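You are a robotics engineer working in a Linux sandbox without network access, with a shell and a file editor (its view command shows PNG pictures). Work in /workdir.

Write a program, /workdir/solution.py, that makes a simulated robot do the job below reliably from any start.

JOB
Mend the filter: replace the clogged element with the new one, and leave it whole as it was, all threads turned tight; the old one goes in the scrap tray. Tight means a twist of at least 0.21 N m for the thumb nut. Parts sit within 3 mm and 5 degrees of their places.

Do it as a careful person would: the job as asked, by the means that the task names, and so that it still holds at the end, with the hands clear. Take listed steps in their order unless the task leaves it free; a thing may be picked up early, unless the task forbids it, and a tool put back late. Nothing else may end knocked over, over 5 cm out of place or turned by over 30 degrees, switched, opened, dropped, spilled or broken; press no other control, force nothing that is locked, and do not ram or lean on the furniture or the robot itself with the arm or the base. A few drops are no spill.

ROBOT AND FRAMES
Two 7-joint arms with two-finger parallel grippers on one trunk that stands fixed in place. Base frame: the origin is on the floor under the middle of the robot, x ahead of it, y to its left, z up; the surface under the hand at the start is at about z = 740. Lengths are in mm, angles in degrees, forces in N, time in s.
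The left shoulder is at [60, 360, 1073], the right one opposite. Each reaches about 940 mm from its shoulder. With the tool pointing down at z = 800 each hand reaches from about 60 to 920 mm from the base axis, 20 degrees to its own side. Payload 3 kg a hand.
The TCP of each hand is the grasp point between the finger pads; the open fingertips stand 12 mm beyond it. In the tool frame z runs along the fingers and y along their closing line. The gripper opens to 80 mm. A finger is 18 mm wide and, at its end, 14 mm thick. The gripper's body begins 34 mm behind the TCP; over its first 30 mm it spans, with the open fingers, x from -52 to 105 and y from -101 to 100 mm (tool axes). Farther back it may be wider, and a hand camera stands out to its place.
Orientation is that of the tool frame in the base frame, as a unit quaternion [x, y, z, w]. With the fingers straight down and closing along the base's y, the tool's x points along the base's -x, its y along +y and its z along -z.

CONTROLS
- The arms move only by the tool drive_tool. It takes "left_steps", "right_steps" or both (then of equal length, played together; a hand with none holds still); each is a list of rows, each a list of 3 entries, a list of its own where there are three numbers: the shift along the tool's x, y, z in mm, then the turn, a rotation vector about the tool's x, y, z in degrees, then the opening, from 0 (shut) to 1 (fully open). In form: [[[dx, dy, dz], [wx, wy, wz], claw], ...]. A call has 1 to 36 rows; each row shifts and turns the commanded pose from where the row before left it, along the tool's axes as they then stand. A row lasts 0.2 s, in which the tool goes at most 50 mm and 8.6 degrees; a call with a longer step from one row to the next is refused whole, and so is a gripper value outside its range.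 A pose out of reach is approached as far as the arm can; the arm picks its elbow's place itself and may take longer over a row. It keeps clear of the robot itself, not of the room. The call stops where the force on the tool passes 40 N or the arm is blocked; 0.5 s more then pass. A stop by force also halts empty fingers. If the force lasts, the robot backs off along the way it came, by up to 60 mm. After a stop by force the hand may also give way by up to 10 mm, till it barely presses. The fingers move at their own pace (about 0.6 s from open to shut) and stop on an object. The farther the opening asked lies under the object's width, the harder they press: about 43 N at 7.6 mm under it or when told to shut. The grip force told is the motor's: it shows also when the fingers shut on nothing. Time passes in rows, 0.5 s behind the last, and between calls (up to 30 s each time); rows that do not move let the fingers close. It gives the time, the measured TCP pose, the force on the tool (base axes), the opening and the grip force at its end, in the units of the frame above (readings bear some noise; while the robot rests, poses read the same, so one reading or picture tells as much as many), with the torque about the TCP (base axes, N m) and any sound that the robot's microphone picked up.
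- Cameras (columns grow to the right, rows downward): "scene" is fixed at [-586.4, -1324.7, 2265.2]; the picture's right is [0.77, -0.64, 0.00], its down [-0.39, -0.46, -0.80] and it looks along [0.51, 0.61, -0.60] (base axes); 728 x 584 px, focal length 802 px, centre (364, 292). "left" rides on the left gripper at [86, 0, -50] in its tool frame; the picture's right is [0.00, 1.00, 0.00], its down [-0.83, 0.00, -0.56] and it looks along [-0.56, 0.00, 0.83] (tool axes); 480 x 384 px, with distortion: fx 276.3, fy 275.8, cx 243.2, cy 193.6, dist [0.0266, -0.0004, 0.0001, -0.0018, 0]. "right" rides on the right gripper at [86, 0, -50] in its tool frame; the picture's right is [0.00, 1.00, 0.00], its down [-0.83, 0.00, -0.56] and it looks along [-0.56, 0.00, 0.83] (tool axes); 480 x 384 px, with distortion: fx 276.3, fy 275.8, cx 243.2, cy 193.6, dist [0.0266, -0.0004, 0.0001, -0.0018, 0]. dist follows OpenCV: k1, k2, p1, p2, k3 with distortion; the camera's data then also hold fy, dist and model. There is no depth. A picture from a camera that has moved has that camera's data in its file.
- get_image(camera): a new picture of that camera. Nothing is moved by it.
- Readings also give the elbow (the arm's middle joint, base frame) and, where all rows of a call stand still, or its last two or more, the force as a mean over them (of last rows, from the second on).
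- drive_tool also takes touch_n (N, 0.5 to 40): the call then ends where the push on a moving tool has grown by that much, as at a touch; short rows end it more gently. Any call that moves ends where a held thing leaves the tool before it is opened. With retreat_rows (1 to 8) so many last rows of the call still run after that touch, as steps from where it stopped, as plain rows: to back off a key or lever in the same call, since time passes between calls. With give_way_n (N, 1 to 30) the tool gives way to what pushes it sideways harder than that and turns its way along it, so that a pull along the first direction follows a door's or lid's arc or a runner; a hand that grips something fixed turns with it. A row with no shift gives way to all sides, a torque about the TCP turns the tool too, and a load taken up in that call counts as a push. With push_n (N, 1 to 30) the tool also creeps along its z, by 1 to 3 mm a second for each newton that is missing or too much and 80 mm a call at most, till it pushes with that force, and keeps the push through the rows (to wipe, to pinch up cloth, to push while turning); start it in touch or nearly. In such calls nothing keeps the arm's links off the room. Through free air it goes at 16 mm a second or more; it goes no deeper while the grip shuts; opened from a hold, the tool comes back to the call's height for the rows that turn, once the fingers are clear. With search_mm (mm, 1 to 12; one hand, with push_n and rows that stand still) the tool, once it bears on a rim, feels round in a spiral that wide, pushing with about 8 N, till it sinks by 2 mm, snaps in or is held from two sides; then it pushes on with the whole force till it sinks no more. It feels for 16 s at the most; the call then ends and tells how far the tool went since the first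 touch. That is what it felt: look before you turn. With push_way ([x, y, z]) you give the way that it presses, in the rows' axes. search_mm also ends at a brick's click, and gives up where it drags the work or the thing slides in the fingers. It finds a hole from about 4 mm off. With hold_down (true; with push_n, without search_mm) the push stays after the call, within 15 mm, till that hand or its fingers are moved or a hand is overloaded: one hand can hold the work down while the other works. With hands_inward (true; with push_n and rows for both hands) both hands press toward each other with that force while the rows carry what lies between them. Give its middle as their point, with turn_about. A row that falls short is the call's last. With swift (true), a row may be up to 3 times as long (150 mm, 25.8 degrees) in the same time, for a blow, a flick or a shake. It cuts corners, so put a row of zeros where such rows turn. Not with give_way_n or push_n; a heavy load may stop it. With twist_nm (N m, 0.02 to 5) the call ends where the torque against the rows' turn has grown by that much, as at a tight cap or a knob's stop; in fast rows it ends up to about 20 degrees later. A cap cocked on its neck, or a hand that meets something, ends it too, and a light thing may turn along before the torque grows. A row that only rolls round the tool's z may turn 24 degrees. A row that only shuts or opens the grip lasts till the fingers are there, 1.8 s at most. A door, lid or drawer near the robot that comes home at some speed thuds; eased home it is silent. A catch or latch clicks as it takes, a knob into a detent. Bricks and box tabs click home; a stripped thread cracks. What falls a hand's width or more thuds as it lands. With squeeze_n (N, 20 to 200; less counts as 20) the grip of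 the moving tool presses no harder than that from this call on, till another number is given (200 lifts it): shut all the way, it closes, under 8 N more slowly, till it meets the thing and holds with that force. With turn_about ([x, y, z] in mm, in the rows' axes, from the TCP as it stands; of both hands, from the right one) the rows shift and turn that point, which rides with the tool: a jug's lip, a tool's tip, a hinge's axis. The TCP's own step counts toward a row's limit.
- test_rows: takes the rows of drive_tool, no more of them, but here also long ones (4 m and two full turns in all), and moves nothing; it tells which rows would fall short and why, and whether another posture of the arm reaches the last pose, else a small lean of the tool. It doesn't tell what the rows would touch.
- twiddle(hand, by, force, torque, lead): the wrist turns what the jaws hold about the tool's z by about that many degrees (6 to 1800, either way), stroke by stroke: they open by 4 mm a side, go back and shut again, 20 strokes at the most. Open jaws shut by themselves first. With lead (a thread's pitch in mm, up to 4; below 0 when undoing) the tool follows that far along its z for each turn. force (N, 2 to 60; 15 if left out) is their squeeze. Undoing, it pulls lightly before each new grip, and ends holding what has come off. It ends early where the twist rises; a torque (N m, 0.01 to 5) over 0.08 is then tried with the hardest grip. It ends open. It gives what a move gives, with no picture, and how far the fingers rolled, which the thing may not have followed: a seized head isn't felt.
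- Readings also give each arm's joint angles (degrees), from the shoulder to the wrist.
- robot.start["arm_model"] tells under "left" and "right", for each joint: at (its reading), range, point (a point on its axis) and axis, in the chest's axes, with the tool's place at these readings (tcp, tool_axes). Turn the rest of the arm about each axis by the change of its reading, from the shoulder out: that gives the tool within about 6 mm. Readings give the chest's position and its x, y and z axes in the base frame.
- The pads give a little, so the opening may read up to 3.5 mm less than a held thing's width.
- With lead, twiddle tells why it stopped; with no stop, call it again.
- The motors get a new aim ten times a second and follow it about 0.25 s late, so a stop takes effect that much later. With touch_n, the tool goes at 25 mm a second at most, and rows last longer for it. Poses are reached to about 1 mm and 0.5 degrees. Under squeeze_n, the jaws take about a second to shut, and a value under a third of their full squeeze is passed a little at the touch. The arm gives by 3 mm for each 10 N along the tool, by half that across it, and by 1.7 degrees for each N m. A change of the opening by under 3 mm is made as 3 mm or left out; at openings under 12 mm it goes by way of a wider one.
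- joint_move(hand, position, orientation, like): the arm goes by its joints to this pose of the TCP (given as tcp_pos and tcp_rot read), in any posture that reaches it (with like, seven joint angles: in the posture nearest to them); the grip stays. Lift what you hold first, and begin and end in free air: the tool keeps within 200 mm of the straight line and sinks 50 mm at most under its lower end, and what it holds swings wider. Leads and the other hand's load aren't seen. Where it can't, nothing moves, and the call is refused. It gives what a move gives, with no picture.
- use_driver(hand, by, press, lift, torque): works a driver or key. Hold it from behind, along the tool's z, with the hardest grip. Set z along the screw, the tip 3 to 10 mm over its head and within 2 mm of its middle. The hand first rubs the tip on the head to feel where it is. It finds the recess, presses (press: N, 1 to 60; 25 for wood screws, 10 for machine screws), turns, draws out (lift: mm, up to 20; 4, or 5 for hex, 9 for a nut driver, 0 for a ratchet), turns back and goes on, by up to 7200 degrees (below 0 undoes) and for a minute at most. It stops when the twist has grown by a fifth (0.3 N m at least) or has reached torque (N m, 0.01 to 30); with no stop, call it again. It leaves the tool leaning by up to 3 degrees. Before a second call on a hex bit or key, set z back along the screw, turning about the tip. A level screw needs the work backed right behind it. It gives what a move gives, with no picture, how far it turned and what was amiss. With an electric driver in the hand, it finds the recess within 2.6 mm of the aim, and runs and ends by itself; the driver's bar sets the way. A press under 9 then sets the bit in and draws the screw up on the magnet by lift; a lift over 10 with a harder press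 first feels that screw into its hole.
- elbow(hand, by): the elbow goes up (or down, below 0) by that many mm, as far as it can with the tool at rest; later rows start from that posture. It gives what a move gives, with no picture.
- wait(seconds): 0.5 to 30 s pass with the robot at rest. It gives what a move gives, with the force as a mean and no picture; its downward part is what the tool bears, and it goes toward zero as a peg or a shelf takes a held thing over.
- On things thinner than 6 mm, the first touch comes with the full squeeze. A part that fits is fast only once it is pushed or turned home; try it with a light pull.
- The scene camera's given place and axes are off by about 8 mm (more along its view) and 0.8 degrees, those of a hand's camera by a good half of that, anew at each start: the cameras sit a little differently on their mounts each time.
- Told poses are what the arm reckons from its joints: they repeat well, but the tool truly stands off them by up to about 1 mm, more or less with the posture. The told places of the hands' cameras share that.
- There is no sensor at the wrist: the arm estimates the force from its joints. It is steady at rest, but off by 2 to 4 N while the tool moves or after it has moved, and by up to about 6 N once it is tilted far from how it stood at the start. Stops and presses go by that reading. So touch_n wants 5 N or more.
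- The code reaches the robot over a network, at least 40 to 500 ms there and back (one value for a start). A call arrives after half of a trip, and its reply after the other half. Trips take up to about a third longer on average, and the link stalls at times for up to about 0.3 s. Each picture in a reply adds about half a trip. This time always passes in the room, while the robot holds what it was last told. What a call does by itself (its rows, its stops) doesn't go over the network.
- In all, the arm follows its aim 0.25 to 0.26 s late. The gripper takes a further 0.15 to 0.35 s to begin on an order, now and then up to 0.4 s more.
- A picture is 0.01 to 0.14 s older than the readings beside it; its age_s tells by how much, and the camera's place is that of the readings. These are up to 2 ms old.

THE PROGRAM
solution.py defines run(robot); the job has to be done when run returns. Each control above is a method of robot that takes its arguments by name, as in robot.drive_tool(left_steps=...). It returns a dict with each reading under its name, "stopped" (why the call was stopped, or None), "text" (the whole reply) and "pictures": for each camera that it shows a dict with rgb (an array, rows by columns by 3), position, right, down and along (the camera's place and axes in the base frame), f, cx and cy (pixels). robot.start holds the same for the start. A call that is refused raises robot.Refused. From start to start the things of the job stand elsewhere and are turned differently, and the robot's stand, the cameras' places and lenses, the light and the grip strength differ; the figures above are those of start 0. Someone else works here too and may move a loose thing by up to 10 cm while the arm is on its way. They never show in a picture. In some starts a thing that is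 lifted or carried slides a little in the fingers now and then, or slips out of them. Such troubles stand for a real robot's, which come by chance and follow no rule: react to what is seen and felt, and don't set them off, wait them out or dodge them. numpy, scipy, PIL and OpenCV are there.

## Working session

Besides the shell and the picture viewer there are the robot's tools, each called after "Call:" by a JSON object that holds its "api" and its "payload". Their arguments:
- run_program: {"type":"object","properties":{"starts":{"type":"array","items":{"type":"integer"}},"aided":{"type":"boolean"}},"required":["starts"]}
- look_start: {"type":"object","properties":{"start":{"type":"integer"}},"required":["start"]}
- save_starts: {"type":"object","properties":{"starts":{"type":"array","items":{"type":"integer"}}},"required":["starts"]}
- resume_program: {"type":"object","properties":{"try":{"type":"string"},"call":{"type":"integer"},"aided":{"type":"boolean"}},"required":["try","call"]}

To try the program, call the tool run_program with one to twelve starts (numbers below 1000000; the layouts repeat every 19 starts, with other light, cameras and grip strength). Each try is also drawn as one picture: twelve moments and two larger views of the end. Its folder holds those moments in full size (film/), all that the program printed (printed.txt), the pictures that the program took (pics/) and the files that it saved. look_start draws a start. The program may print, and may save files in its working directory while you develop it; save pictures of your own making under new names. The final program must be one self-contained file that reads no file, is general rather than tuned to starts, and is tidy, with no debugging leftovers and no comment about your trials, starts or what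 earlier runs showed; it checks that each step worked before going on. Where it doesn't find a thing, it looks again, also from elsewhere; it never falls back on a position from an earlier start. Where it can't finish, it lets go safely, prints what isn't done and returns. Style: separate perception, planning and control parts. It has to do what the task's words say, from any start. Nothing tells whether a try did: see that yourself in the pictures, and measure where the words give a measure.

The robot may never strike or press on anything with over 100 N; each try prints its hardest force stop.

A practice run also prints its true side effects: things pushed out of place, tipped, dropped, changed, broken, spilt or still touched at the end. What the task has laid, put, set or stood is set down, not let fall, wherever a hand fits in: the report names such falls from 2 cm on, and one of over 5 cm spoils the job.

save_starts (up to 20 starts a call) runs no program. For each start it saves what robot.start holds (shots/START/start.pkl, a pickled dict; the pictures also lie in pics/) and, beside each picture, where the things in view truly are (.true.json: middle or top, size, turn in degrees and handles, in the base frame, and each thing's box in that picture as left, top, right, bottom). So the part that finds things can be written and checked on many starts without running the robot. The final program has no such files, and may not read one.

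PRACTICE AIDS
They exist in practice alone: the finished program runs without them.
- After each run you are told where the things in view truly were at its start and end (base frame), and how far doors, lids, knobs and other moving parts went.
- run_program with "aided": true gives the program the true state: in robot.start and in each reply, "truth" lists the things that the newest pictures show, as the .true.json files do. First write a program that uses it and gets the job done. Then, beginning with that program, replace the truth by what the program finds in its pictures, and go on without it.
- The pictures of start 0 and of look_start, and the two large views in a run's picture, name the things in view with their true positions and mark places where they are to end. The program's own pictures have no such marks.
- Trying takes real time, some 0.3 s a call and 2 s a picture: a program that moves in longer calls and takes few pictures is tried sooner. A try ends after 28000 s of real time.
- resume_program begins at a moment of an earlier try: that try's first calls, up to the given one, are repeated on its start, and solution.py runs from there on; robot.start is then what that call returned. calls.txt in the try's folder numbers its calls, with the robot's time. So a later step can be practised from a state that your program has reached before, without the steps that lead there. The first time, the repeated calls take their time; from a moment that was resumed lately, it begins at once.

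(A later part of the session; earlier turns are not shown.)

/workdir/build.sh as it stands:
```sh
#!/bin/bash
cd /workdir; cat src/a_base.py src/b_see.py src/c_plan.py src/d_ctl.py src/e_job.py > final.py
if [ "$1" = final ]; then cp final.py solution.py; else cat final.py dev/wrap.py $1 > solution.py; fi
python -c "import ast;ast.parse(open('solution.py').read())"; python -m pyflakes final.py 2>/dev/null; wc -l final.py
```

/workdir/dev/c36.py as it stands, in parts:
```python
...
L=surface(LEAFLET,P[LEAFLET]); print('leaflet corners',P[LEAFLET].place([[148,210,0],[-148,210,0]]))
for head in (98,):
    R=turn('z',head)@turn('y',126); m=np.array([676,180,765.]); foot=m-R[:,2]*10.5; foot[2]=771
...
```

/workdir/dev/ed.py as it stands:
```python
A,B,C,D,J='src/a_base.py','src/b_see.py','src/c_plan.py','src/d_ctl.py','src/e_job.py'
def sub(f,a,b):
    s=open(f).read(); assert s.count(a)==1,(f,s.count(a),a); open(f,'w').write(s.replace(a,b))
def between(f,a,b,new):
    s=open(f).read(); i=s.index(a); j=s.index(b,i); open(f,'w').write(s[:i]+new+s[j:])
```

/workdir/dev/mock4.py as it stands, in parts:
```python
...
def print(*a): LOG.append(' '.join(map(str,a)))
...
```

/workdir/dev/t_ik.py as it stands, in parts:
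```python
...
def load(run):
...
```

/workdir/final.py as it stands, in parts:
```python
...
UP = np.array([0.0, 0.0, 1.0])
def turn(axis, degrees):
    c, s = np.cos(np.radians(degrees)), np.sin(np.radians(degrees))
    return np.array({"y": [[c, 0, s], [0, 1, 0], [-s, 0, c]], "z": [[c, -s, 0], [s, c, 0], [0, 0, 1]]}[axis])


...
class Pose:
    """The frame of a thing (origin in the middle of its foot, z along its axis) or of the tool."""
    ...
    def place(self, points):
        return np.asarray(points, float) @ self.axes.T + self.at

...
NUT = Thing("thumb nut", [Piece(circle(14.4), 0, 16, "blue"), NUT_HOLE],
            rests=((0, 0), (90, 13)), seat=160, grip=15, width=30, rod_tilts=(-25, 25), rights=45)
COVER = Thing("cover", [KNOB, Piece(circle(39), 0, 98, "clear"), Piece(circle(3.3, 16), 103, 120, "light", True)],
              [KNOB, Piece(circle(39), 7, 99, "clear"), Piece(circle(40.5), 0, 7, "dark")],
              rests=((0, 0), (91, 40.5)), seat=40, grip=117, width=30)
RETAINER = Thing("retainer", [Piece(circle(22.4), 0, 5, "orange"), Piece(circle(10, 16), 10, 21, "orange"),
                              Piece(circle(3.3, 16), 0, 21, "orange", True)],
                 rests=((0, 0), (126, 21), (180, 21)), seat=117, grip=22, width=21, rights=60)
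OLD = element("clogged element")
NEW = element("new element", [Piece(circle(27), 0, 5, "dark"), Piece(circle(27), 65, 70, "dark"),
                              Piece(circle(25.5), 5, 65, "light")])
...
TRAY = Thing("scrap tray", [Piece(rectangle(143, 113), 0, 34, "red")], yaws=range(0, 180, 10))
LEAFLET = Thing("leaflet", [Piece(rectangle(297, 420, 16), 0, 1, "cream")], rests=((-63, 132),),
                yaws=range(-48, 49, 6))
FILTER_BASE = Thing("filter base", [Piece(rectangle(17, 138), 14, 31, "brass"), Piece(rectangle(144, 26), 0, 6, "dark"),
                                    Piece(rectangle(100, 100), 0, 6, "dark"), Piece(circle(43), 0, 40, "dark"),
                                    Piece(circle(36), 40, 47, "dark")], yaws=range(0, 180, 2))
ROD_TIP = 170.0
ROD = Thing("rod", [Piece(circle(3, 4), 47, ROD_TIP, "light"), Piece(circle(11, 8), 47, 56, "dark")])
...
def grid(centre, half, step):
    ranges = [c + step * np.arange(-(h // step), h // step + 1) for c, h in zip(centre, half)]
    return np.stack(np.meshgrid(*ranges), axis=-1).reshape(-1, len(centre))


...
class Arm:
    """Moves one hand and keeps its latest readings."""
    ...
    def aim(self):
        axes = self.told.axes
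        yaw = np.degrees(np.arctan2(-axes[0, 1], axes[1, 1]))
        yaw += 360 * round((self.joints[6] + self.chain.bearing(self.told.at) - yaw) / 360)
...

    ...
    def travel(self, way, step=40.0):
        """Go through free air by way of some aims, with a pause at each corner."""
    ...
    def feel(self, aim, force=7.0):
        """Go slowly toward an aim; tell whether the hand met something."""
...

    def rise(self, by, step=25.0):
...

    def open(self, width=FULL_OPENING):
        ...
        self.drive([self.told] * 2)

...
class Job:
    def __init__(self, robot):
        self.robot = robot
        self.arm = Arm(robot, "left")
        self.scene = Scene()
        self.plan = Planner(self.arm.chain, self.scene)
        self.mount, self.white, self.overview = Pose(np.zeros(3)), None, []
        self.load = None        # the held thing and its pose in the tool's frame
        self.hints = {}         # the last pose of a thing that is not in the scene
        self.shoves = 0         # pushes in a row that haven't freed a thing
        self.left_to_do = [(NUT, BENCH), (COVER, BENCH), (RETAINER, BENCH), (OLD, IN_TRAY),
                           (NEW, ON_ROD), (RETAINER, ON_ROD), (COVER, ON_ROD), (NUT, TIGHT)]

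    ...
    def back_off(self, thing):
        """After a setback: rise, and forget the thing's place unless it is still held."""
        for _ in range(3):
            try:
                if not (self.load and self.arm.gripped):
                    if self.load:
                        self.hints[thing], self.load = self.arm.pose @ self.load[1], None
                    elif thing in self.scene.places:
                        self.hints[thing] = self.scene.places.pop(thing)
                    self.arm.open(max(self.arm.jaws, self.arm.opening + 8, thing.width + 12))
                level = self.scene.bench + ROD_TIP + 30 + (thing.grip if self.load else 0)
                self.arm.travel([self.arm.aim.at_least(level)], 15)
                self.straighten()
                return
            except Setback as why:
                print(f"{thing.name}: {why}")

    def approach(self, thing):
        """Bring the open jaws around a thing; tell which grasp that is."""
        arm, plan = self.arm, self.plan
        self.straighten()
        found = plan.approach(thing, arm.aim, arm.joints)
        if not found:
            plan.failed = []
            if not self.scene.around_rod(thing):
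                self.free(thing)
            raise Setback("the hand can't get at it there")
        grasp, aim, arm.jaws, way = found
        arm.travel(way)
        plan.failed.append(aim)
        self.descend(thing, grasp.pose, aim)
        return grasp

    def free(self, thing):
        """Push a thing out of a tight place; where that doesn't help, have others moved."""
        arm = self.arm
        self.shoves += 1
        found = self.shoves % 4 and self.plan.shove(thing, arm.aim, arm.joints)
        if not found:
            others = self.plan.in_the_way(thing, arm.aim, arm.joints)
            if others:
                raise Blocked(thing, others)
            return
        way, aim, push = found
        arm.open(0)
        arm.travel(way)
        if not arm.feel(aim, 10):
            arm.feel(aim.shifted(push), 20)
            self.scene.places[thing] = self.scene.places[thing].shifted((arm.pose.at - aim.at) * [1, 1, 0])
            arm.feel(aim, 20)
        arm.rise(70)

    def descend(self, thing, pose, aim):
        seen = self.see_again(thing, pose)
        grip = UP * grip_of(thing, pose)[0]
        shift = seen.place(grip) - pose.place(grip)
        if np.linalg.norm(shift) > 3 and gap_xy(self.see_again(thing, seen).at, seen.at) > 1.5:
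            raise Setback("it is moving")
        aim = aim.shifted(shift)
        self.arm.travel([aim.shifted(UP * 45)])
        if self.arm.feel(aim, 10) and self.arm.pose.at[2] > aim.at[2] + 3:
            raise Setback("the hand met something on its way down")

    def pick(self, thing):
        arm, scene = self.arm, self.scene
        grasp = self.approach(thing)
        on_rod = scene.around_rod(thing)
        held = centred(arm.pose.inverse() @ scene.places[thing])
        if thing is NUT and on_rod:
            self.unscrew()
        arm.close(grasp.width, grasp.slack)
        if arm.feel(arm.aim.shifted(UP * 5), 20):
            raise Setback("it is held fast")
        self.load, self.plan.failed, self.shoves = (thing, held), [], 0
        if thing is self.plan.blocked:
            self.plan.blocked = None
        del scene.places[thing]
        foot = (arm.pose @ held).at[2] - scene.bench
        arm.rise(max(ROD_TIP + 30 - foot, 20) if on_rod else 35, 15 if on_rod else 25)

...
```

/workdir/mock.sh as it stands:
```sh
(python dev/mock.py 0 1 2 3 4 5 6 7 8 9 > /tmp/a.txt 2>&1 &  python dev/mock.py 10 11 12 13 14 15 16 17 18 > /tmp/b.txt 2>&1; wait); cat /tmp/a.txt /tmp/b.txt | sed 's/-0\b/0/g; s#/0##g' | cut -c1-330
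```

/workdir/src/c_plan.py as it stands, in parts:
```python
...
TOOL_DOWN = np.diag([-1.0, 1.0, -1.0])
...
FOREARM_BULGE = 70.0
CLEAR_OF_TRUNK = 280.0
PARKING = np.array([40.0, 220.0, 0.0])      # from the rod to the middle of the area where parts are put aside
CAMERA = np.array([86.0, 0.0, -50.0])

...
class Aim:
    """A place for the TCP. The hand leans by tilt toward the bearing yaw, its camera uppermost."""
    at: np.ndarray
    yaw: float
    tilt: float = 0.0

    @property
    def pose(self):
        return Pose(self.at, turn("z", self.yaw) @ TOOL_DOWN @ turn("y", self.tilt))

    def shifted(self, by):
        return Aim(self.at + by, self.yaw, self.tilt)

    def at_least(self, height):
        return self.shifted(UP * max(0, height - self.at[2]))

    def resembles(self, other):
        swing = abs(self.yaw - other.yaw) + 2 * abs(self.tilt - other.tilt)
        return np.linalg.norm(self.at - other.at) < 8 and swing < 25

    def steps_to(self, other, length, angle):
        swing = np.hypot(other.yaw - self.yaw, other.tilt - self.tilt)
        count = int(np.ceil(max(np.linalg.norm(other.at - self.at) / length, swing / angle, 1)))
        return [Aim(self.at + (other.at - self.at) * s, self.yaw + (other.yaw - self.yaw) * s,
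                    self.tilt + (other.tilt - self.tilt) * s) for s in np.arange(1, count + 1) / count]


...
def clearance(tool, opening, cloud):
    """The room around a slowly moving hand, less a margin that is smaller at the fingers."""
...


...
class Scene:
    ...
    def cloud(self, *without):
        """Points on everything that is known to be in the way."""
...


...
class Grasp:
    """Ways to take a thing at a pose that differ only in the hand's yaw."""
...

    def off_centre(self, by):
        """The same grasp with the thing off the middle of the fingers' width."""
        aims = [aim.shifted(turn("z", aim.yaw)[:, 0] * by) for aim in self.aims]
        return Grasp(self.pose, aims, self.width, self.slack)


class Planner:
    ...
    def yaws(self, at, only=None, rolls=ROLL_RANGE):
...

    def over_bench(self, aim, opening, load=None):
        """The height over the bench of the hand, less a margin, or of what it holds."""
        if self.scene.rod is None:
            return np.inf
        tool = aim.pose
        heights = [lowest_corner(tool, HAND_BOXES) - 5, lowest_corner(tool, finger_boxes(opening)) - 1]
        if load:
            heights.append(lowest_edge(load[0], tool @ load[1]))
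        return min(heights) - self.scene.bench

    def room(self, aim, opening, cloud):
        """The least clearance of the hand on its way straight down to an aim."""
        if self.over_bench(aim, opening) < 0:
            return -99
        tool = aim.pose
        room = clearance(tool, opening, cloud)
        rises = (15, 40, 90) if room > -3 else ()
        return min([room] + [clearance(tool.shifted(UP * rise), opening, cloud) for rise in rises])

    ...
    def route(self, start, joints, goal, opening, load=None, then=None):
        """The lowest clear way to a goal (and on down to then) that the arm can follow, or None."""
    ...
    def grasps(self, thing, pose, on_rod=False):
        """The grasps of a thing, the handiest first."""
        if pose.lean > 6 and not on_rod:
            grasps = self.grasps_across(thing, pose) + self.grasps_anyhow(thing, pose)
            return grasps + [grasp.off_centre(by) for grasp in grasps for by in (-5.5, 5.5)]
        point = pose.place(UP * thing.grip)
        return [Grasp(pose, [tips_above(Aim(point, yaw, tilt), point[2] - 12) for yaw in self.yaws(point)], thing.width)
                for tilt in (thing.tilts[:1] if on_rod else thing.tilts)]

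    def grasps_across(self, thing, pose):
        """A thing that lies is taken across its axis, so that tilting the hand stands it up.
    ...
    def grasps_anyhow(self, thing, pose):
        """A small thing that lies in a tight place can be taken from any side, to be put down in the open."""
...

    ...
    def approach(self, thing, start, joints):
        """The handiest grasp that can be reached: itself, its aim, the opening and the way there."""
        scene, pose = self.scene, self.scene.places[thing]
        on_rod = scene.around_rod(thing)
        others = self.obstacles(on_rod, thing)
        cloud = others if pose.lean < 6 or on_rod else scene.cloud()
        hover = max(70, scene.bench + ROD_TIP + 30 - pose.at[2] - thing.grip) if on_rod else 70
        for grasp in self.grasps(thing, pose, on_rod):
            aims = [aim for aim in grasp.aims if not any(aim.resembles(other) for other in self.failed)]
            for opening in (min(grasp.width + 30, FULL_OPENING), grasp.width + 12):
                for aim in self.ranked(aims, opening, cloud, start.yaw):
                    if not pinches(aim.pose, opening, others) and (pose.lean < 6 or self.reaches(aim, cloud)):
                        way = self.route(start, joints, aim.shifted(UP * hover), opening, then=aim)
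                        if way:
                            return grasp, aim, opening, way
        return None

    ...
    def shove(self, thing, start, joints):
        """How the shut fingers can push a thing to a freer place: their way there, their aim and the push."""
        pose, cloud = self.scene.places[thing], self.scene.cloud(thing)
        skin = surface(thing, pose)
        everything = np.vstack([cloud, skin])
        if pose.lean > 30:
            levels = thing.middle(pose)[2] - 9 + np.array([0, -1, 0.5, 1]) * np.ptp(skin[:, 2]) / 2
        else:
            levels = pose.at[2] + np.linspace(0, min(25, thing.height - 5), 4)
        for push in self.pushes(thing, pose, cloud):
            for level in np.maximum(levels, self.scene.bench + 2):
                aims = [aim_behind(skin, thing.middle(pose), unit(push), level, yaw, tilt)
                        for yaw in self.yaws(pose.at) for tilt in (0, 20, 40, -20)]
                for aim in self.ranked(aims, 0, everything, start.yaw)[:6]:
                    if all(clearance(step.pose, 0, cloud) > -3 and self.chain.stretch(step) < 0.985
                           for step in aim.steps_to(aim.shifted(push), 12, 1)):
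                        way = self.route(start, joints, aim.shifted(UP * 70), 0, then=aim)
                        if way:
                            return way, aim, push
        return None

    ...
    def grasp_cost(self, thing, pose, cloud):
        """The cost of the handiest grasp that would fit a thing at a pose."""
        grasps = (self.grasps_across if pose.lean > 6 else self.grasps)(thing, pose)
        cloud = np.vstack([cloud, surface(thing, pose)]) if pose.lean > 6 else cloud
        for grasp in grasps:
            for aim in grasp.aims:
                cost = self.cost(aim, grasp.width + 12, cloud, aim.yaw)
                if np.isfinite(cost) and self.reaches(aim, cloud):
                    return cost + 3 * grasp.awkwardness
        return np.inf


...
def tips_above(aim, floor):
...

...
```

```bash
cd /workdir && python - <<'E'
exec(open('dev/ed.py').read())
sub(C,'''    tilt: float = 0.0

    @property
    def pose(self):
        return Pose(self.at, turn("z", self.yaw) @ TOOL_DOWN @ turn("y", self.tilt))

    def shifted(self, by):
        return Aim(self.at + by, self.yaw, self.tilt)
''','''    tilt: float = 0.0
    slant: float = 0.0      # how far its way out goes toward that bearing for each mm that it rises

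    @property
    def pose(self):
        return Pose(self.at, turn("z", self.yaw) @ TOOL_DOWN @ turn("y", self.tilt))

    @property
    def ahead(self):
        return turn("z", self.yaw)[:, 0]

    def shifted(self, by):
        return Aim(self.at + by, self.yaw, self.tilt, self.slant)

    def above(self, rise):
        """The aim so much higher on the hand's way out."""
        return Aim(self.at + UP * rise + self.ahead * self.slant * min(rise, HOVER), self.yaw, self.tilt)
''')
sub(C,'''CLEAR_OF_TRUNK = 280.0
''','''CLEAR_OF_TRUNK = 280.0
HOVER = 70.0
''')
sub(C,'''    def off_centre(self, by):
        """The same grasp with the thing off the middle of the fingers' width."""
        aims = [aim.shifted(turn("z", aim.yaw)[:, 0] * by) for aim in self.aims]
        return Grasp(self.pose, aims, self.width, self.slack)
''','''    def from_the_side(self, short):
        """The same grasp for a hand that comes in slanting from where it leans, and stops so far short."""
        side = np.sign(self.aims[0].tilt)
        aims = [Aim(aim.at + aim.ahead * side * short, aim.yaw, aim.tilt, side) for aim in self.aims]
        return Grasp(self.pose, aims, self.width, self.slack)
''')
sub(C,'''        tool = aim.pose
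        room = clearance(tool, opening, cloud)
        rises = (15, 40, 90) if room > -3 else ()
        return min([room] + [clearance(tool.shifted(UP * rise), opening, cloud) for rise in rises])
''','''        room = clearance(aim.pose, opening, cloud)
        rises = (15, 40, 90) if room > -3 else ()
        return min([room] + [clearance(aim.above(rise).pose, opening, cloud) for rise in rises])
''')
sub(C,'"""The least clearance of the hand on its way straight down to an aim."""','"""The least clearance of the hand on its way down to an aim."""')
sub(C,'''        if pose.lean > 6 and not on_rod:
            grasps = self.grasps_across(thing, pose) + self.grasps_anyhow(thing, pose)
            return grasps + [grasp.off_centre(by) for grasp in grasps for by in (-5.5, 5.5)]
        point = pose.place(UP * thing.grip)
        return [Grasp(pose, [tips_above(Aim(point, yaw, tilt), point[2] - 12) for yaw in self.yaws(point)], thing.width)
                for tilt in (thing.tilts[:1] if on_rod else thing.tilts)]
''','''        if on_rod:
            return self.grasps_upright(thing, pose)[:1]
        toppled = pose.lean > 6
        grasps = (self.grasps_across(thing, pose) + self.grasps_anyhow(thing, pose) if toppled
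                  else self.grasps_upright(thing, pose))
        return grasps + [grasp.from_the_side(short) for short in ((0, 5) if toppled else (0,))
                         for grasp in grasps if grasp.aims[0].tilt]

    def grasps_upright(self, thing, pose):
        point = pose.place(UP * thing.grip)
        return [Grasp(pose, [tips_above(Aim(point, yaw, tilt), point[2] - 12) for yaw in self.yaws(point)], thing.width)
                for tilt in thing.tilts]
''')
sub(C,'''        hover = max(70, scene.bench + ROD_TIP + 30 - pose.at[2] - thing.grip) if on_rod else 70
''','''        hover = max(HOVER, scene.bench + ROD_TIP + 30 - pose.at[2] - thing.grip) if on_rod else HOVER
''')
sub(C,'''way = self.route(start, joints, aim.shifted(UP * hover), opening, then=aim)''','''way = self.route(start, joints, aim.above(hover), opening, then=aim)''')
sub(C,'''way = self.route(start, joints, aim.shifted(UP * 70), 0, then=aim)''','''way = self.route(start, joints, aim.above(HOVER), 0, then=aim)''')
sub(C,'''(self.grasps_across if pose.lean > 6 else self.grasps)(thing, pose)''','''(self.grasps_across if pose.lean > 6 else self.grasps_upright)(thing, pose)''')
E
cat src/a_base.py src/b_see.py src/c_plan.py src/d_ctl.py src/e_job.py > final.py
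export OMP_NUM_THREADS=1 OPENBLAS_NUM_THREADS=1
sed -i 's/for head in (98,)/for head in (60,80,98,120)/' dev/c36.py; sed -i '/^print(.+++.)/,$d' dev/c36.py;  python dev/c36.py | grep -v "^   yaw"
(timeout 500 python dev/edge.py final.py 0 38 > /tmp/e0.txt &  timeout 500 python dev/edge.py final.py 38 76 > /tmp/e1.txt; wait); cat /tmp/e0.txt /tmp/e1.txt | cut -d' ' -f2 | sort | uniq -c; grep -h NONE /tmp/e0.txt /tmp/e1.txt
```

```text
leaflet corners [[ 721.  171. 1015.]
 [ 588.  152.  751.]]
60 approach (Aim(at=array([673., 174., 770.]), yaw=np.float64(-120.0), tilt=-20, slant=np.int64(-1)), np.float64(74.8)) 0.7650835514068604
  shove None 7.803308486938477
80 approach (Aim(at=array([675., 174., 770.]), yaw=np.float64(-100.0), tilt=-25, slant=np.int64(-1)), np.float64(74.8)) 0.7526657581329346
  shove None 8.315303802490234
98 approach (Aim(at=array([676., 180., 766.]), yaw=np.float64(-89.29984883983312), tilt=-20, slant=np.int64(-1)), np.float64(74.8)) 1.2987086772918701
  shove None 6.567607164382935
120 approach (Aim(at=array([676., 180., 766.]), yaw=np.float64(-89.29984883983312), tilt=-20, slant=np.int64(-1)), np.float64(74.8)) 1.317626714706421
  shove None 6.071268081665039
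---
yaw -117 tilt -20 room 4 stretch 0.81 reach True pinch False [10. 13. 99.] False
yaw -131 tilt -20 room 5 stretch 0.83 reach False pinch False [11. 13. 99.] False
yaw -89 tilt -20 room 0 stretch 0.76 reach True pinch False [ 6. 14. 99.] True
yaw -103 tilt -20 room 1 stretch 0.78 reach True pinch False [ 7. 13. 99.] True
yaw -145 tilt -20 room -0 stretch 0.85 reach False pinch False [ 6. 14. 99.] False
yaw -117 tilt -20 room 4 stretch 0.81 reach True pinch False [10.  4. 99.] False
yaw -131 tilt -20 room 5 stretch 0.83 reach False pinch False [11.  4. 99.] False
yaw -89 tilt -20 room 0 stretch 0.76 reach True pinch False [ 6.  5. 99.] True
yaw -103 tilt -20 room 1 stretch 0.78 reach True pinch False [ 7.  4. 99.] True
yaw -145 tilt -20 room -0 stretch 0.85 reach False pinch False [ 6.  5. 99.] False
yaw -131 tilt -20 room 5 stretch 0.83 reach False pinch False [11. 13. 99.] False
yaw -89 tilt -20 room 0 stretch 0.76 reach True pinch False [ 6. 14. 99.] True
yaw -117 tilt -20 room 2 stretch 0.81 reach True pinch False [ 8. 13. 99.] True
yaw -103 tilt -20 room -1 stretch 0.78 reach True pinch False [ 5. 13. 99.] True
yaw -145 tilt -20 room -3 stretch 0.85 reach False pinch False [ 3. 15. 99.] False
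yaw -131 tilt -20 room 5 stretch 0.83 reach False pinch False [11.  4. 99.] False
yaw -89 tilt -20 room 0 stretch 0.76 reach True pinch False [ 6.  5. 99.] True
yaw -117 tilt -20 room 2 stretch 0.81 reach True pinch False [ 8.  4. 99.] True
yaw -103 tilt -20 room -1 stretch 0.78 reach True pinch False [ 5.  4. 99.] True
yaw -145 tilt -20 room -3 stretch 0.85 reach False pinch False [ 3.  6. 99.] False
yaw -82 tilt -25 room 0 stretch 0.75 reach True pinch False [ 6. 12. 99.] True
yaw -82 tilt -25 room 0 stretch 0.75 reach True pinch False [ 6.  6. 99.] True
yaw -103 tilt -20 room 6 stretch 0.79 reach True pinch False [12. 13. 99.] True
yaw -117 tilt -20 room 6 stretch 0.81 reach True pinch False [12. 13. 99.] False
yaw -131 tilt -20 room 6 stretch 0.83 reach False pinch False [12. 13. 99.] False
yaw -89 tilt -20 room 3 stretch 0.76 reach True pinch False [ 9. 14. 99.] True
yaw -145 tilt -20 room 4 stretch 0.85 reach False pinch False [10. 14. 99.] False
yaw -159 tilt -20 room -2 stretch 0.87 reach False pinch False [ 4. 15. 99.] False
yaw -103 tilt -20 room 6 stretch 0.79 reach True pinch False [12.  4. 99.] True
yaw -117 tilt -20 room 6 stretch 0.81 reach True pinch False [12.  4. 99.] False
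yaw -131 tilt -20 room 6 stretch 0.83 reach False pinch False [12.  4. 99.] False
yaw -89 tilt -20 room 3 stretch 0.76 reach True pinch False [ 9.  6. 99.] True
yaw -145 tilt -20 room 4 stretch 0.85 reach False pinch False [10.  5. 99.] False
yaw -159 tilt -20 room -2 stretch 0.87 reach False pinch False [ 4.  6. 99.] False
yaw -131 tilt -20 room 9 stretch 0.83 reach False pinch False [15. 13. 99.] False
yaw -117 tilt -20 room 6 stretch 0.81 reach True pinch False [12. 13. 99.] False
yaw -103 tilt -20 room 3 stretch 0.78 reach True pinch False [ 9. 13. 99.] True
yaw -89 tilt -20 room 2 stretch 0.76 reach True pinch False [ 8. 14. 99.] True
yaw -75 tilt -20 room -1 stretch 0.74 reach True pinch False [ 5.  9. 99.] True
yaw -145 tilt -20 room 2 stretch 0.85 reach False pinch False [ 8. 14. 99.] False
yaw -131 tilt -20 room 9 stretch 0.83 reach False pinch False [15.  4. 99.] False
yaw -117 tilt -20 room 6 stretch 0.81 reach True pinch False [12.  4. 99.] False
yaw -103 tilt -20 room 3 stretch 0.78 reach True pinch False [ 9.  4. 99.] True
yaw -89 tilt -20 room 2 stretch 0.76 reach True pinch False [ 8.  5. 99.] True
yaw -75 tilt -20 room -1 stretch 0.74 reach True pinch False [ 5.  5. 99.] True
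yaw -145 tilt -20 room 2 stretch 0.85 reach False pinch False [ 8.  6. 99.] False
     20 NONE
     50 grasp
      6 shove
8 NONE thu at [966. 325.] u 0.8 lean 0 head 0 None  1s
12 NONE thu at [879. 319.] u 0.2 lean 90 head 68 None  1s
13 NONE ret at [963. 334.] u 0.8 lean 126 head -52 None  1s
20 NONE thu at [682. 284.] u 0.5 lean 0 head 0 None  6s
24 NONE thu at [635. 176.] u 0.5 lean 90 head -153 None  7s
25 NONE ret at [893. 266.] u 0.4 lean 180 head 78 None  4s
31 NONE new at [941. 350.] u 0.7 lean 90 head 24 None  2s
32 NONE thu at [898. 322.] u 0.3 lean 90 head 136 None  1s
36 NONE thu at [640. 175.] u 0.4 lean 0 head 0 None  6s
44 NONE thu at [974. 266.] u 1.0 lean 90 head 146 None  0s
46 NONE cov at [890. 351.] u 0.3 lean 91 head 28 None  2s
50 NONE cov at [920. 374.] u 0.5 lean 91 head -60 None  1s
51 NONE new at [885. 345.] u 0.3 lean 90 head 111 None  1s
52 NONE thu at [618. 290.] u 0.5 lean 90 head -153 None  7s
60 NONE thu at [755. 336.] u 1.0 lean 0 head 0 None  59s
65 NONE ret at [891. 319.] u 0.2 lean 126 head 135 None  1s
68 NONE thu at [727. 323.] u 0.7 lean 90 head -55 None  4s
69 NONE ret at [969. 343.] u 0.9 lean 126 head -170 None  1s
70 NONE cov at [979. 361.] u 1.0 lean 0 head 0 None  1s
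74 NONE cov at [672. 205.] u 0.7 lean 91 head -173 None  19s
```

```bash
cd /workdir && python - <<'E'
exec(open('dev/ed.py').read())
sub(J,'''        self.shoves = 0 ''','''        self.way_out = []       # how the hand has to leave a place that it has reached on a slant
        self.shoves = 0 ''')
sub(J,'''                level = self.scene.bench + ROD_TIP + 30 + (thing.grip if self.load else 0)
''','''                self.withdraw()
                level = self.scene.bench + ROD_TIP + 30 + (thing.grip if self.load else 0)
''')
sub(J,'''    def approach(self, thing):
''','''    def withdraw(self):
        way, self.way_out = self.way_out, []
        self.arm.travel(way, 15)

    def approach(self, thing):
''')
sub(J,'''        plan.failed.append(aim)
''','''        plan.failed.append(aim)
        self.way_out = way[-1:] if aim.slant else []
''')
sub(J,'''        aim = aim.shifted(shift)
        self.arm.travel([aim.shifted(UP * 45)])
''','''        aim = aim.shifted(shift)
        self.arm.travel([aim.above(45)])
''')
sub(J,'''        foot = (arm.pose @ held).at[2] - scene.bench
''','''        self.withdraw()
        foot = (arm.pose @ held).at[2] - scene.bench
''')
sub(J,'''            arm.feel(aim, 20)
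        arm.rise(70)
''','''            arm.feel(aim, 20)
        arm.rise(HOVER)
''')
E
./build.sh; cat runs/027_start36/pics/144_left.json | cut -c1-60; echo; python dev/unused.py; awk 'length>120' final.py; bash mock.sh 2>&1 | cut -c1-60 | tail -20; cat dev/wrap.py; cat dev/drop.py
```

```text
1671 final.py
{"position": [592.9, 229.5, 893.3], "right": [-0.7248, 0.688

def run
undefined set()
0 ok [410.   0.] rows 615 250 room 12 jm 1 5s xxxxxxxxx 1 th
1 ok [410.  50.] rows 667 278 room 11 jm 1 4s xxxxxxxxx 1 th
2 ok [560.  50.] rows 655 257 room 13 jm 2 4s xxxxxxxxx 1 th
3 ok [460.   0.] rows 653 268 room 21 jm 1 4s xxxxxxxxx 1 th
4 ok [460. 100.] rows 670 263 room 11 jm 1 6s xxxxxxxxx 1 th
5 ok [ 460. -100.] rows 634 258 room 24 jm 1 5s xxxxxxxxx 1 
6 ok [610.   0.] rows 661 257 room 32 jm 2 4s xxxxxxxxx 1 th
7 ok [410.   0.] rows 650 262 room 14 jm 2 5s xxxxxxxxx 1 th
8 ok [710.   0.] rows 669 260 room 27 jm 1 4s xxxxxxxxx 1 th
9 ok [460. -50.] rows 645 261 room 16 jm 1 4s xxxxxxxxx 1 th
10 ok [460.   0.] rows 625 249 room 23 jm 1 5s xxxxxxxxx 1 t
11 ok [410.  50.] rows 644 261 room 11 jm 1 4s xxxxxxxxx 1 t
12 ok [760.  50.] rows 668 259 room 13 jm 1 4s -x-x-xxxx 1 t
13 ok [760.  50.] rows 661 267 room 23 jm 2 5s -x-x-xxxx 1 t
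14 ok [410.   0.] rows 663 267 room 13 jm 2 8s xxxxxxxxx 1 t
15 ok [410. -50.] rows 647 260 room 21 jm 1 5s xxxxxxxxx 1 t
16 ok [410.   0.] rows 651 263 room 16 jm 1 5s xxxxxxxxx 1 t
17 ok [510. -50.] rows 662 262 room 26 jm 2 4s xxxxxxxxx 1 t
18 ok [410. -50.] rows 638 258 room 17 jm 1 4s xxxxxxxxx 1 t


# ================= development wrapper
import pickle as _pk, time as _tm, traceback as _tb, builtins as _bi
np.set_printoptions(precision=1, suppress=True, linewidth=200)
_LOG = open('log.txt', 'w'); _REC = []; _J = {'v': 1}; _CALLS = []
def _log(*a): _bi.print(*a, file=_LOG, flush=True)
def print(*a):
    _log('PRINT', *a)
    if str(a[0]).startswith(('Stopped', 'The ')): _bi.print(*a)
_call = Arm.call
def _c(self, control, **kw):
    s = _call(self, control, **kw); r = self.reply; _J['n'] = _J.get('n', 0) + 1
    o = {k: v for k, v in kw.items() if not k.endswith('steps') and k not in ('push_way', 'hand')}
    ex = [x for x in r['text'].split('\n') if not x.startswith(('left', 'right_', 'chest', 'time', 'stopped'))]
    y = self.pose.axes; _CALLS.append(dict(n=_J['n'], control=control, kw=kw, at=self.pose.at, axes=y, q=self.joints, side=self.side))
    _log('  #%d t%.1f' % (_J['n'], r['time']), control[:5], len(kw.get(self.side + '_steps', [])), o or '', self.pose.at, 'y%.0f t%.0f' % (np.degrees(np.arctan2(-y[0, 1], y[1, 1])), np.degrees(np.arctan2(y[2, 0], -y[2, 2]))), 'e', self.pose.at - self.told.at, 'F', self.reading('force'), 'o', self.opening, 'j', self.joints.round().astype(int).tolist() if _J.get('v') else int(self.joints[6]),
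         s.replace('(left hand): ', '').replace("the force on the tool changed by as much as was asked; the commanded pose now lies on the row's line, as far along as the tool got", 'TOUCH').replace('; the commanded pose is now the measured one', '')[:170], *ex)
    return s
Arm.call = _c
def _pic(self):
    g = self.robot.get_image(camera=self.side); _J['n'] = _J.get('n', 0) + 1
    _J['truth'] = {t['name']: t for t in g.get('truth') or [] if 'centre' in t}
    return g['pictures'][self.side]
Arm.picture = _pic
_NM = {'thumb nut': 'thumb nut', 'cover': 'filter cover', 'retainer': 'element retainer'}
def _tr(thing, pose):
    t = _J.get('truth', {}).get(_NM.get(thing.name, thing.name))
    return '' if not t else 'ERR %s tilt %s' % (thing.middle(pose) - t['centre'], t['tilt'])
_look = Job.look
def _l(self):
    v = _look(self); _J['job'] = self
    _REC.append(dict(n=_J['n'], pic={k: x for k, x in v.picture.items() if k != 'rgb'}, tool=(v.tool.at, v.tool.axes), opening=v.opening, truth=_J['truth']))
    _log('  #%d look' % _J['n']); return v
Job.look = _l
_bel = Job.believe
def _b(self, thing, fits, least=SEEN):
    ok = _bel(self, thing, fits, least); p = self.scene.places.get(thing)
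    _log('  believe', thing.name, ok, *([p.at - self.scene.rod, 'lean %.0f' % p.lean, '%.2f' % p.score, _tr(thing, p)] if ok else []), [(round(f.score, 2), round(f.lean)) for f in sorted(fits, key=lambda f: -f.score)[:4]], *([] if ok else [_J['truth'].get(_NM.get(thing.name, thing.name))]))
    return ok
Job.believe = _b
_pih = pose_in_hand
def pose_in_hand(thing, held, view):
    r = _pih(thing, held, view)
    _log('  inhand', thing.name, 'd', r.at - held.at, 'tilt %.1f->%.1f' % (upright_tilt(held), upright_tilt(r)), '%.2f' % r.score, _tr(thing, view.tool @ r)); return r
_sm = solve_mount
def solve_mount(s, nut):
    r = _sm(s, nut); _log('  mount', len(s), r[0].at, r[1], '%.2f' % r[2], 'first', nut); return r
def _wrap(name):
    f = getattr(Job, name)
    def g(self, *a):
        _log(name.upper(), *[getattr(x, 'name', x) for x in a if isinstance(x, (Thing, str))]); return f(self, *a)
    setattr(Job, name, g)
for _n in ('bring', 'search', 'inspect', 'approach', 'put_on_rod', 'put_on_bench', 'put_in_tray', 'free', 'tighten', 'leave'): _wrap(_n)
_run = run
def run(robot):
    try: _run(robot)
    except Exception: _log(_tb.format_exc()); raise
    finally:
        j = _J.get('job')
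        _pk.dump(dict(rec=_REC, calls=_CALLS, start={k: v for k, v in robot.start.items() if k != 'pictures'}, mount=j and (j.mount.at, j.mount.axes), white=j and j.white, rod=j and j.scene.rod), open('rec.pkl', 'wb'))

# ================= practice: let go of parts in mid-carry
_DROP = dict(p={NUT: .35, COVER: .8, RETAINER: .45, OLD: .6, NEW: .8}, done=set(), at=None, rows=0)
_drive = Arm.drive
def _d(self, poses, **options):
    j = _J.get('job')
    if not _J.get('truth') or not j or not j.load or options or not self.gripped or self.side != 'left': return _drive(self, poses, **options)
    if 'rng' not in _DROP: _DROP['rng'] = np.random.default_rng(int(abs(j.scene.rod[0] * 1e4 + j.scene.rod[1] * 1e6)))
    rng = _DROP['rng']; key = j.left_to_do[0]
    if key not in _DROP['done'] and key[1] != ASIDE and len(poses) > 5 and gap_xy(poses[-1].at, self.told.at) > 20:
        _DROP['done'].add(key)
        if rng.random() < _DROP['p'][key[0]]:
            k = int(rng.integers(1, len(poses) - 1))
            _drive(self, poses[:k]) if False else None
            rows, told = [], self.told
            for i, pose in enumerate(poses[:k + 4]):
                step, told = told.inverse() @ pose, pose
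                rows.append([step.at.tolist(), np.degrees(Rotation.from_matrix(step.axes).as_rotvec()).tolist(), 0.0 if i < k else (self.gripped + 8) / 80])
            _log('DROP', key[0].name, 'row', k, 'of', len(poses), poses[min(k + 1, len(poses) - 1)].at - j.scene.rod)
            self.call('drive_tool', left_steps=rows); self.told = self.pose; self.gripped = None
            raise Setback('it slipped out of the fingers (practice)')
    return _drive(self, poses, **options)
Arm.drive = _d
_insp = Job.inspect
def _i(self, thing, near, rolls):
    ok = _insp(self, thing, near, rolls)
    if ok: p = self.scene.places[thing]; _log('FOUND', thing.name, (thing.middle(p) - self.scene.rod).round(), 'lean %.0f head %.0f' % (p.lean, p.heading), '%.2f' % p.score, _tr(thing, p))
    return ok
Job.inspect = _i
```

Call:
{"api": "run_program", "payload": {"starts": [36]}}

```text
start 36: the program ran to its end; ended at 608 s after 162 calls; force stops 0; side effects: none; picture: runs/028_start36/film.png
truly, at the start (base frame, mm): new element middle [493.0, 59.0, 785.0], turned -98.0 degrees; element retainer middle [510.0, -50.0, 877.0], turned -90.0 degrees; filter cover middle [510.0, -50.0, 850.0], turned -90.0 degrees; thumb nut middle [510.0, -50.0, 918.0], turned -90.0 degrees; clogged element middle [510.0, -50.0, 832.0], turned -90.0 degrees; scrap tray top [500.0, -210.0, 754.0], turned -90.0 degrees; scrap tray middle [500.0, -210.0, 767.0], turned -90.0 degrees; leaflet middle [713.0, -42.0, 883.0], turned -82.0 degrees
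truly, at the end (base frame, mm): new element middle [510.0, -51.0, 832.0], turned -108.0 degrees; element retainer middle [511.0, -50.0, 877.0], turned -119.0 degrees; filter cover middle [510.0, -50.0, 850.0], turned -89.0 degrees; thumb nut middle [510.0, -50.0, 918.0], turned -74.0 degrees; clogged element middle [502.0, -210.0, 789.0], turned -105.0 degrees; scrap tray top [500.0, -210.0, 754.0], turned -90.0 degrees; leaflet middle [713.0, -42.0, 883.0], turned -82.0 degrees; scrap tray middle [500.0, -210.0, 767.0], turned -90.0 degrees
The filter is mended, and the clogged element is in the scrap tray.
```

```bash
cd /workdir && grep -E "believe (thumb|cover|leaf|scrap)|mount" runs/028_start36/log.txt | cut -c1-150 | head -20; python - <<'E'
import pickle,numpy as np
R=pickle.load(open('runs/028_start36/rec.pkl','rb'))
st=R['start']
s='''
# ================= practice: resume after a slip
_ST=%r
_AI=Arm.__init__
def _ai(self, robot, side):
    for k,v in _ST.items(): robot.start[k]=v
    _AI(self, robot, side)
    self.jaws=max(self.opening,33)
Arm.__init__=_ai
def _ff(self):
    self.mount=Pose(np.array(%r),np.array(%r)); self.white=np.array(%r); rod=self.scene.rod=np.array(%r); P=self.scene.places
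    P[ROD]=Pose(rod.copy()); P[FILTER_BASE]=Pose(rod.copy()); P[NEW]=Pose(rod+UP*47); P[TRAY]=Pose(rod+[-10,-160,0]); P[OLD]=Pose(rod+[-8,-160,4])
    R=turn('z',8); P[LEAFLET]=Pose(np.array([713,-42,883.])-29.5*R[:,0],R@turn('y',-63))
    P[COVER]=Pose(np.array([511,250,rod[2]])); P[NUT]=Pose(np.array([NUTX,NUTY,rod[2]]))
    g=grid(rod+[0,120,0],(220,420,0),20); d=g-rod; cl=self.scene.cloud()
    self.scene.bare=g[(d[:,0]>-90)&(d[:,1]>-200)&(np.linalg.norm(g[:,None,:2]-cl[:,:2],axis=-1).min(axis=1)>35)]
    self.left_to_do=self.left_to_do[5:]; self.hints[RETAINER]=Pose(np.array([560,100,900.]))
Job.find_filter=_ff; Job.find_the_rest=lambda s:None
'''%({k:(st[k] if not isinstance(st[k],np.ndarray) else st[k].tolist()) for k in('arm_model','chest position','chest axes')},R['mount'][0].tolist(),R['mount'][1].tolist(),np.array(R['white']).tolist(),R['rod'].tolist())
open('dev/res36.py','w').write(s); print(s[:300])
E
```

```text
  mount 9 [-0.6 -0.6  5.7] [510.4 -49.5 911.6] 0.07 first [507.  -50.8 917.6]
  believe leaflet True [180.3   5.1 132.2] lean 61 0.67  [(0.67, 61), (0.44, 63), (0.33, 61)]
  believe scrap tray True [  -8.1 -162.7   -0. ] lean 0 0.59  [(0.59, 0), (0.47, 0), (0.47, 0), (0.33, 0)]
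  believe scrap tray True [  -8.2 -160.6   -0. ] lean 0 0.66  [(0.66, 0), (0.36, 0), (0.29, 0), (0.29, 0)]
  believe thumb nut True [  0.   0. 160.] lean 0 0.65  [(0.65, 0), (0.65, 0)]
  believe thumb nut True [-39.9 219.2  -0. ] lean 0 0.66  [(0.66, 0)]
  believe cover True [ 0.  -0.1 39.6] lean 0 0.91  [(0.91, 0), (0.9, 0), (0.15, 0)]
  believe cover True [  0.4 319.2   0. ] lean 0 0.67  [(0.67, 0)]
  believe cover True [  0.1 319.3   0. ] lean 0 0.69  [(0.69, 0)]
  believe cover True [-0.1  0.2 39.3] lean 0 0.90  [(0.9, 0), (0.9, 0), (0.28, 0)]
  believe thumb nut True [-40.2 219.2  -0. ] lean 0 0.63  [(0.63, 0)]
  believe thumb nut True [  0.   -0.  165.4] lean 0 0.70  [(0.7, 0), (0.69, 0)]
  believe thumb nut True [ -0.   -0.  165.5] lean 0 0.69  [(0.69, 0), (0.69, 0)]
  #157 t601.9 drive 36 {'twist_nm': 0.45} [509.9 -50.2 924. ] y180 t1 e [-0.1  0.  -0.3] F [-1.3  2.   0.7] o 30.1 j [5, 26, 40, 113, -23, 48, -123] s
  believe thumb nut True [  0.   -0.  159.7] lean 0 0.70  [(0.7, 0), (0.69, 0)]

# ================= practice: resume after a slip
_ST={'arm_model': {'left': {'at': [12.18, -4.85, 5.22, 114.52, 0.43, 70.23, 17.2], 'range': [[-164.0, 164.0], [-99.0, 99.0], [-164.0, 164.0], [6.0, 174.0], [-164.0, 164.0], [-33.0, 179.0], [-209.0, 119.0]], 'point': [[60.0, 360.0, 0.0], [60.0, 360.0
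```

```bash
cd /workdir && sed -i 's/NUTX/470/; s/NUTY/150/' dev/res36.py && ./build.sh dev/res36.py
```

```text
1671 final.py
```

Call:
{"api": "resume_program", "payload": {"try": "027_start36", "call": 132}}

```text
start 36: the program ran to its end; ended at 812 s after 131 calls; force stops 0; side effects: none; picture: runs/029_start36/film.png
truly, at the start (base frame, mm): new element middle [493.0, 59.0, 785.0], turned -98.0 degrees; element retainer middle [510.0, -50.0, 877.0], turned -90.0 degrees; filter cover middle [510.0, -50.0, 850.0], turned -90.0 degrees; thumb nut middle [510.0, -50.0, 918.0], turned -90.0 degrees; clogged element middle [510.0, -50.0, 832.0], turned -90.0 degrees; scrap tray top [500.0, -210.0, 754.0], turned -90.0 degrees; scrap tray middle [500.0, -210.0, 767.0], turned -90.0 degrees; leaflet middle [713.0, -42.0, 883.0], turned -82.0 degrees
truly, at the end (base frame, mm): new element middle [510.0, -50.0, 832.0], turned -114.0 degrees; element retainer middle [510.0, -50.0, 877.0], turned -130.0 degrees; filter cover middle [511.0, -50.0, 850.0], turned -93.0 degrees; thumb nut middle [510.0, -50.0, 918.0], turned -129.0 degrees; clogged element middle [502.0, -210.0, 789.0], turned -142.0 degrees; scrap tray top [500.0, -210.0, 754.0], turned -90.0 degrees; leaflet middle [713.0, -42.0, 883.0], turned -82.0 degrees; scrap tray middle [500.0, -210.0, 767.0], turned -90.0 degrees
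The filter is mended, and the clogged element is in the scrap tray.
```

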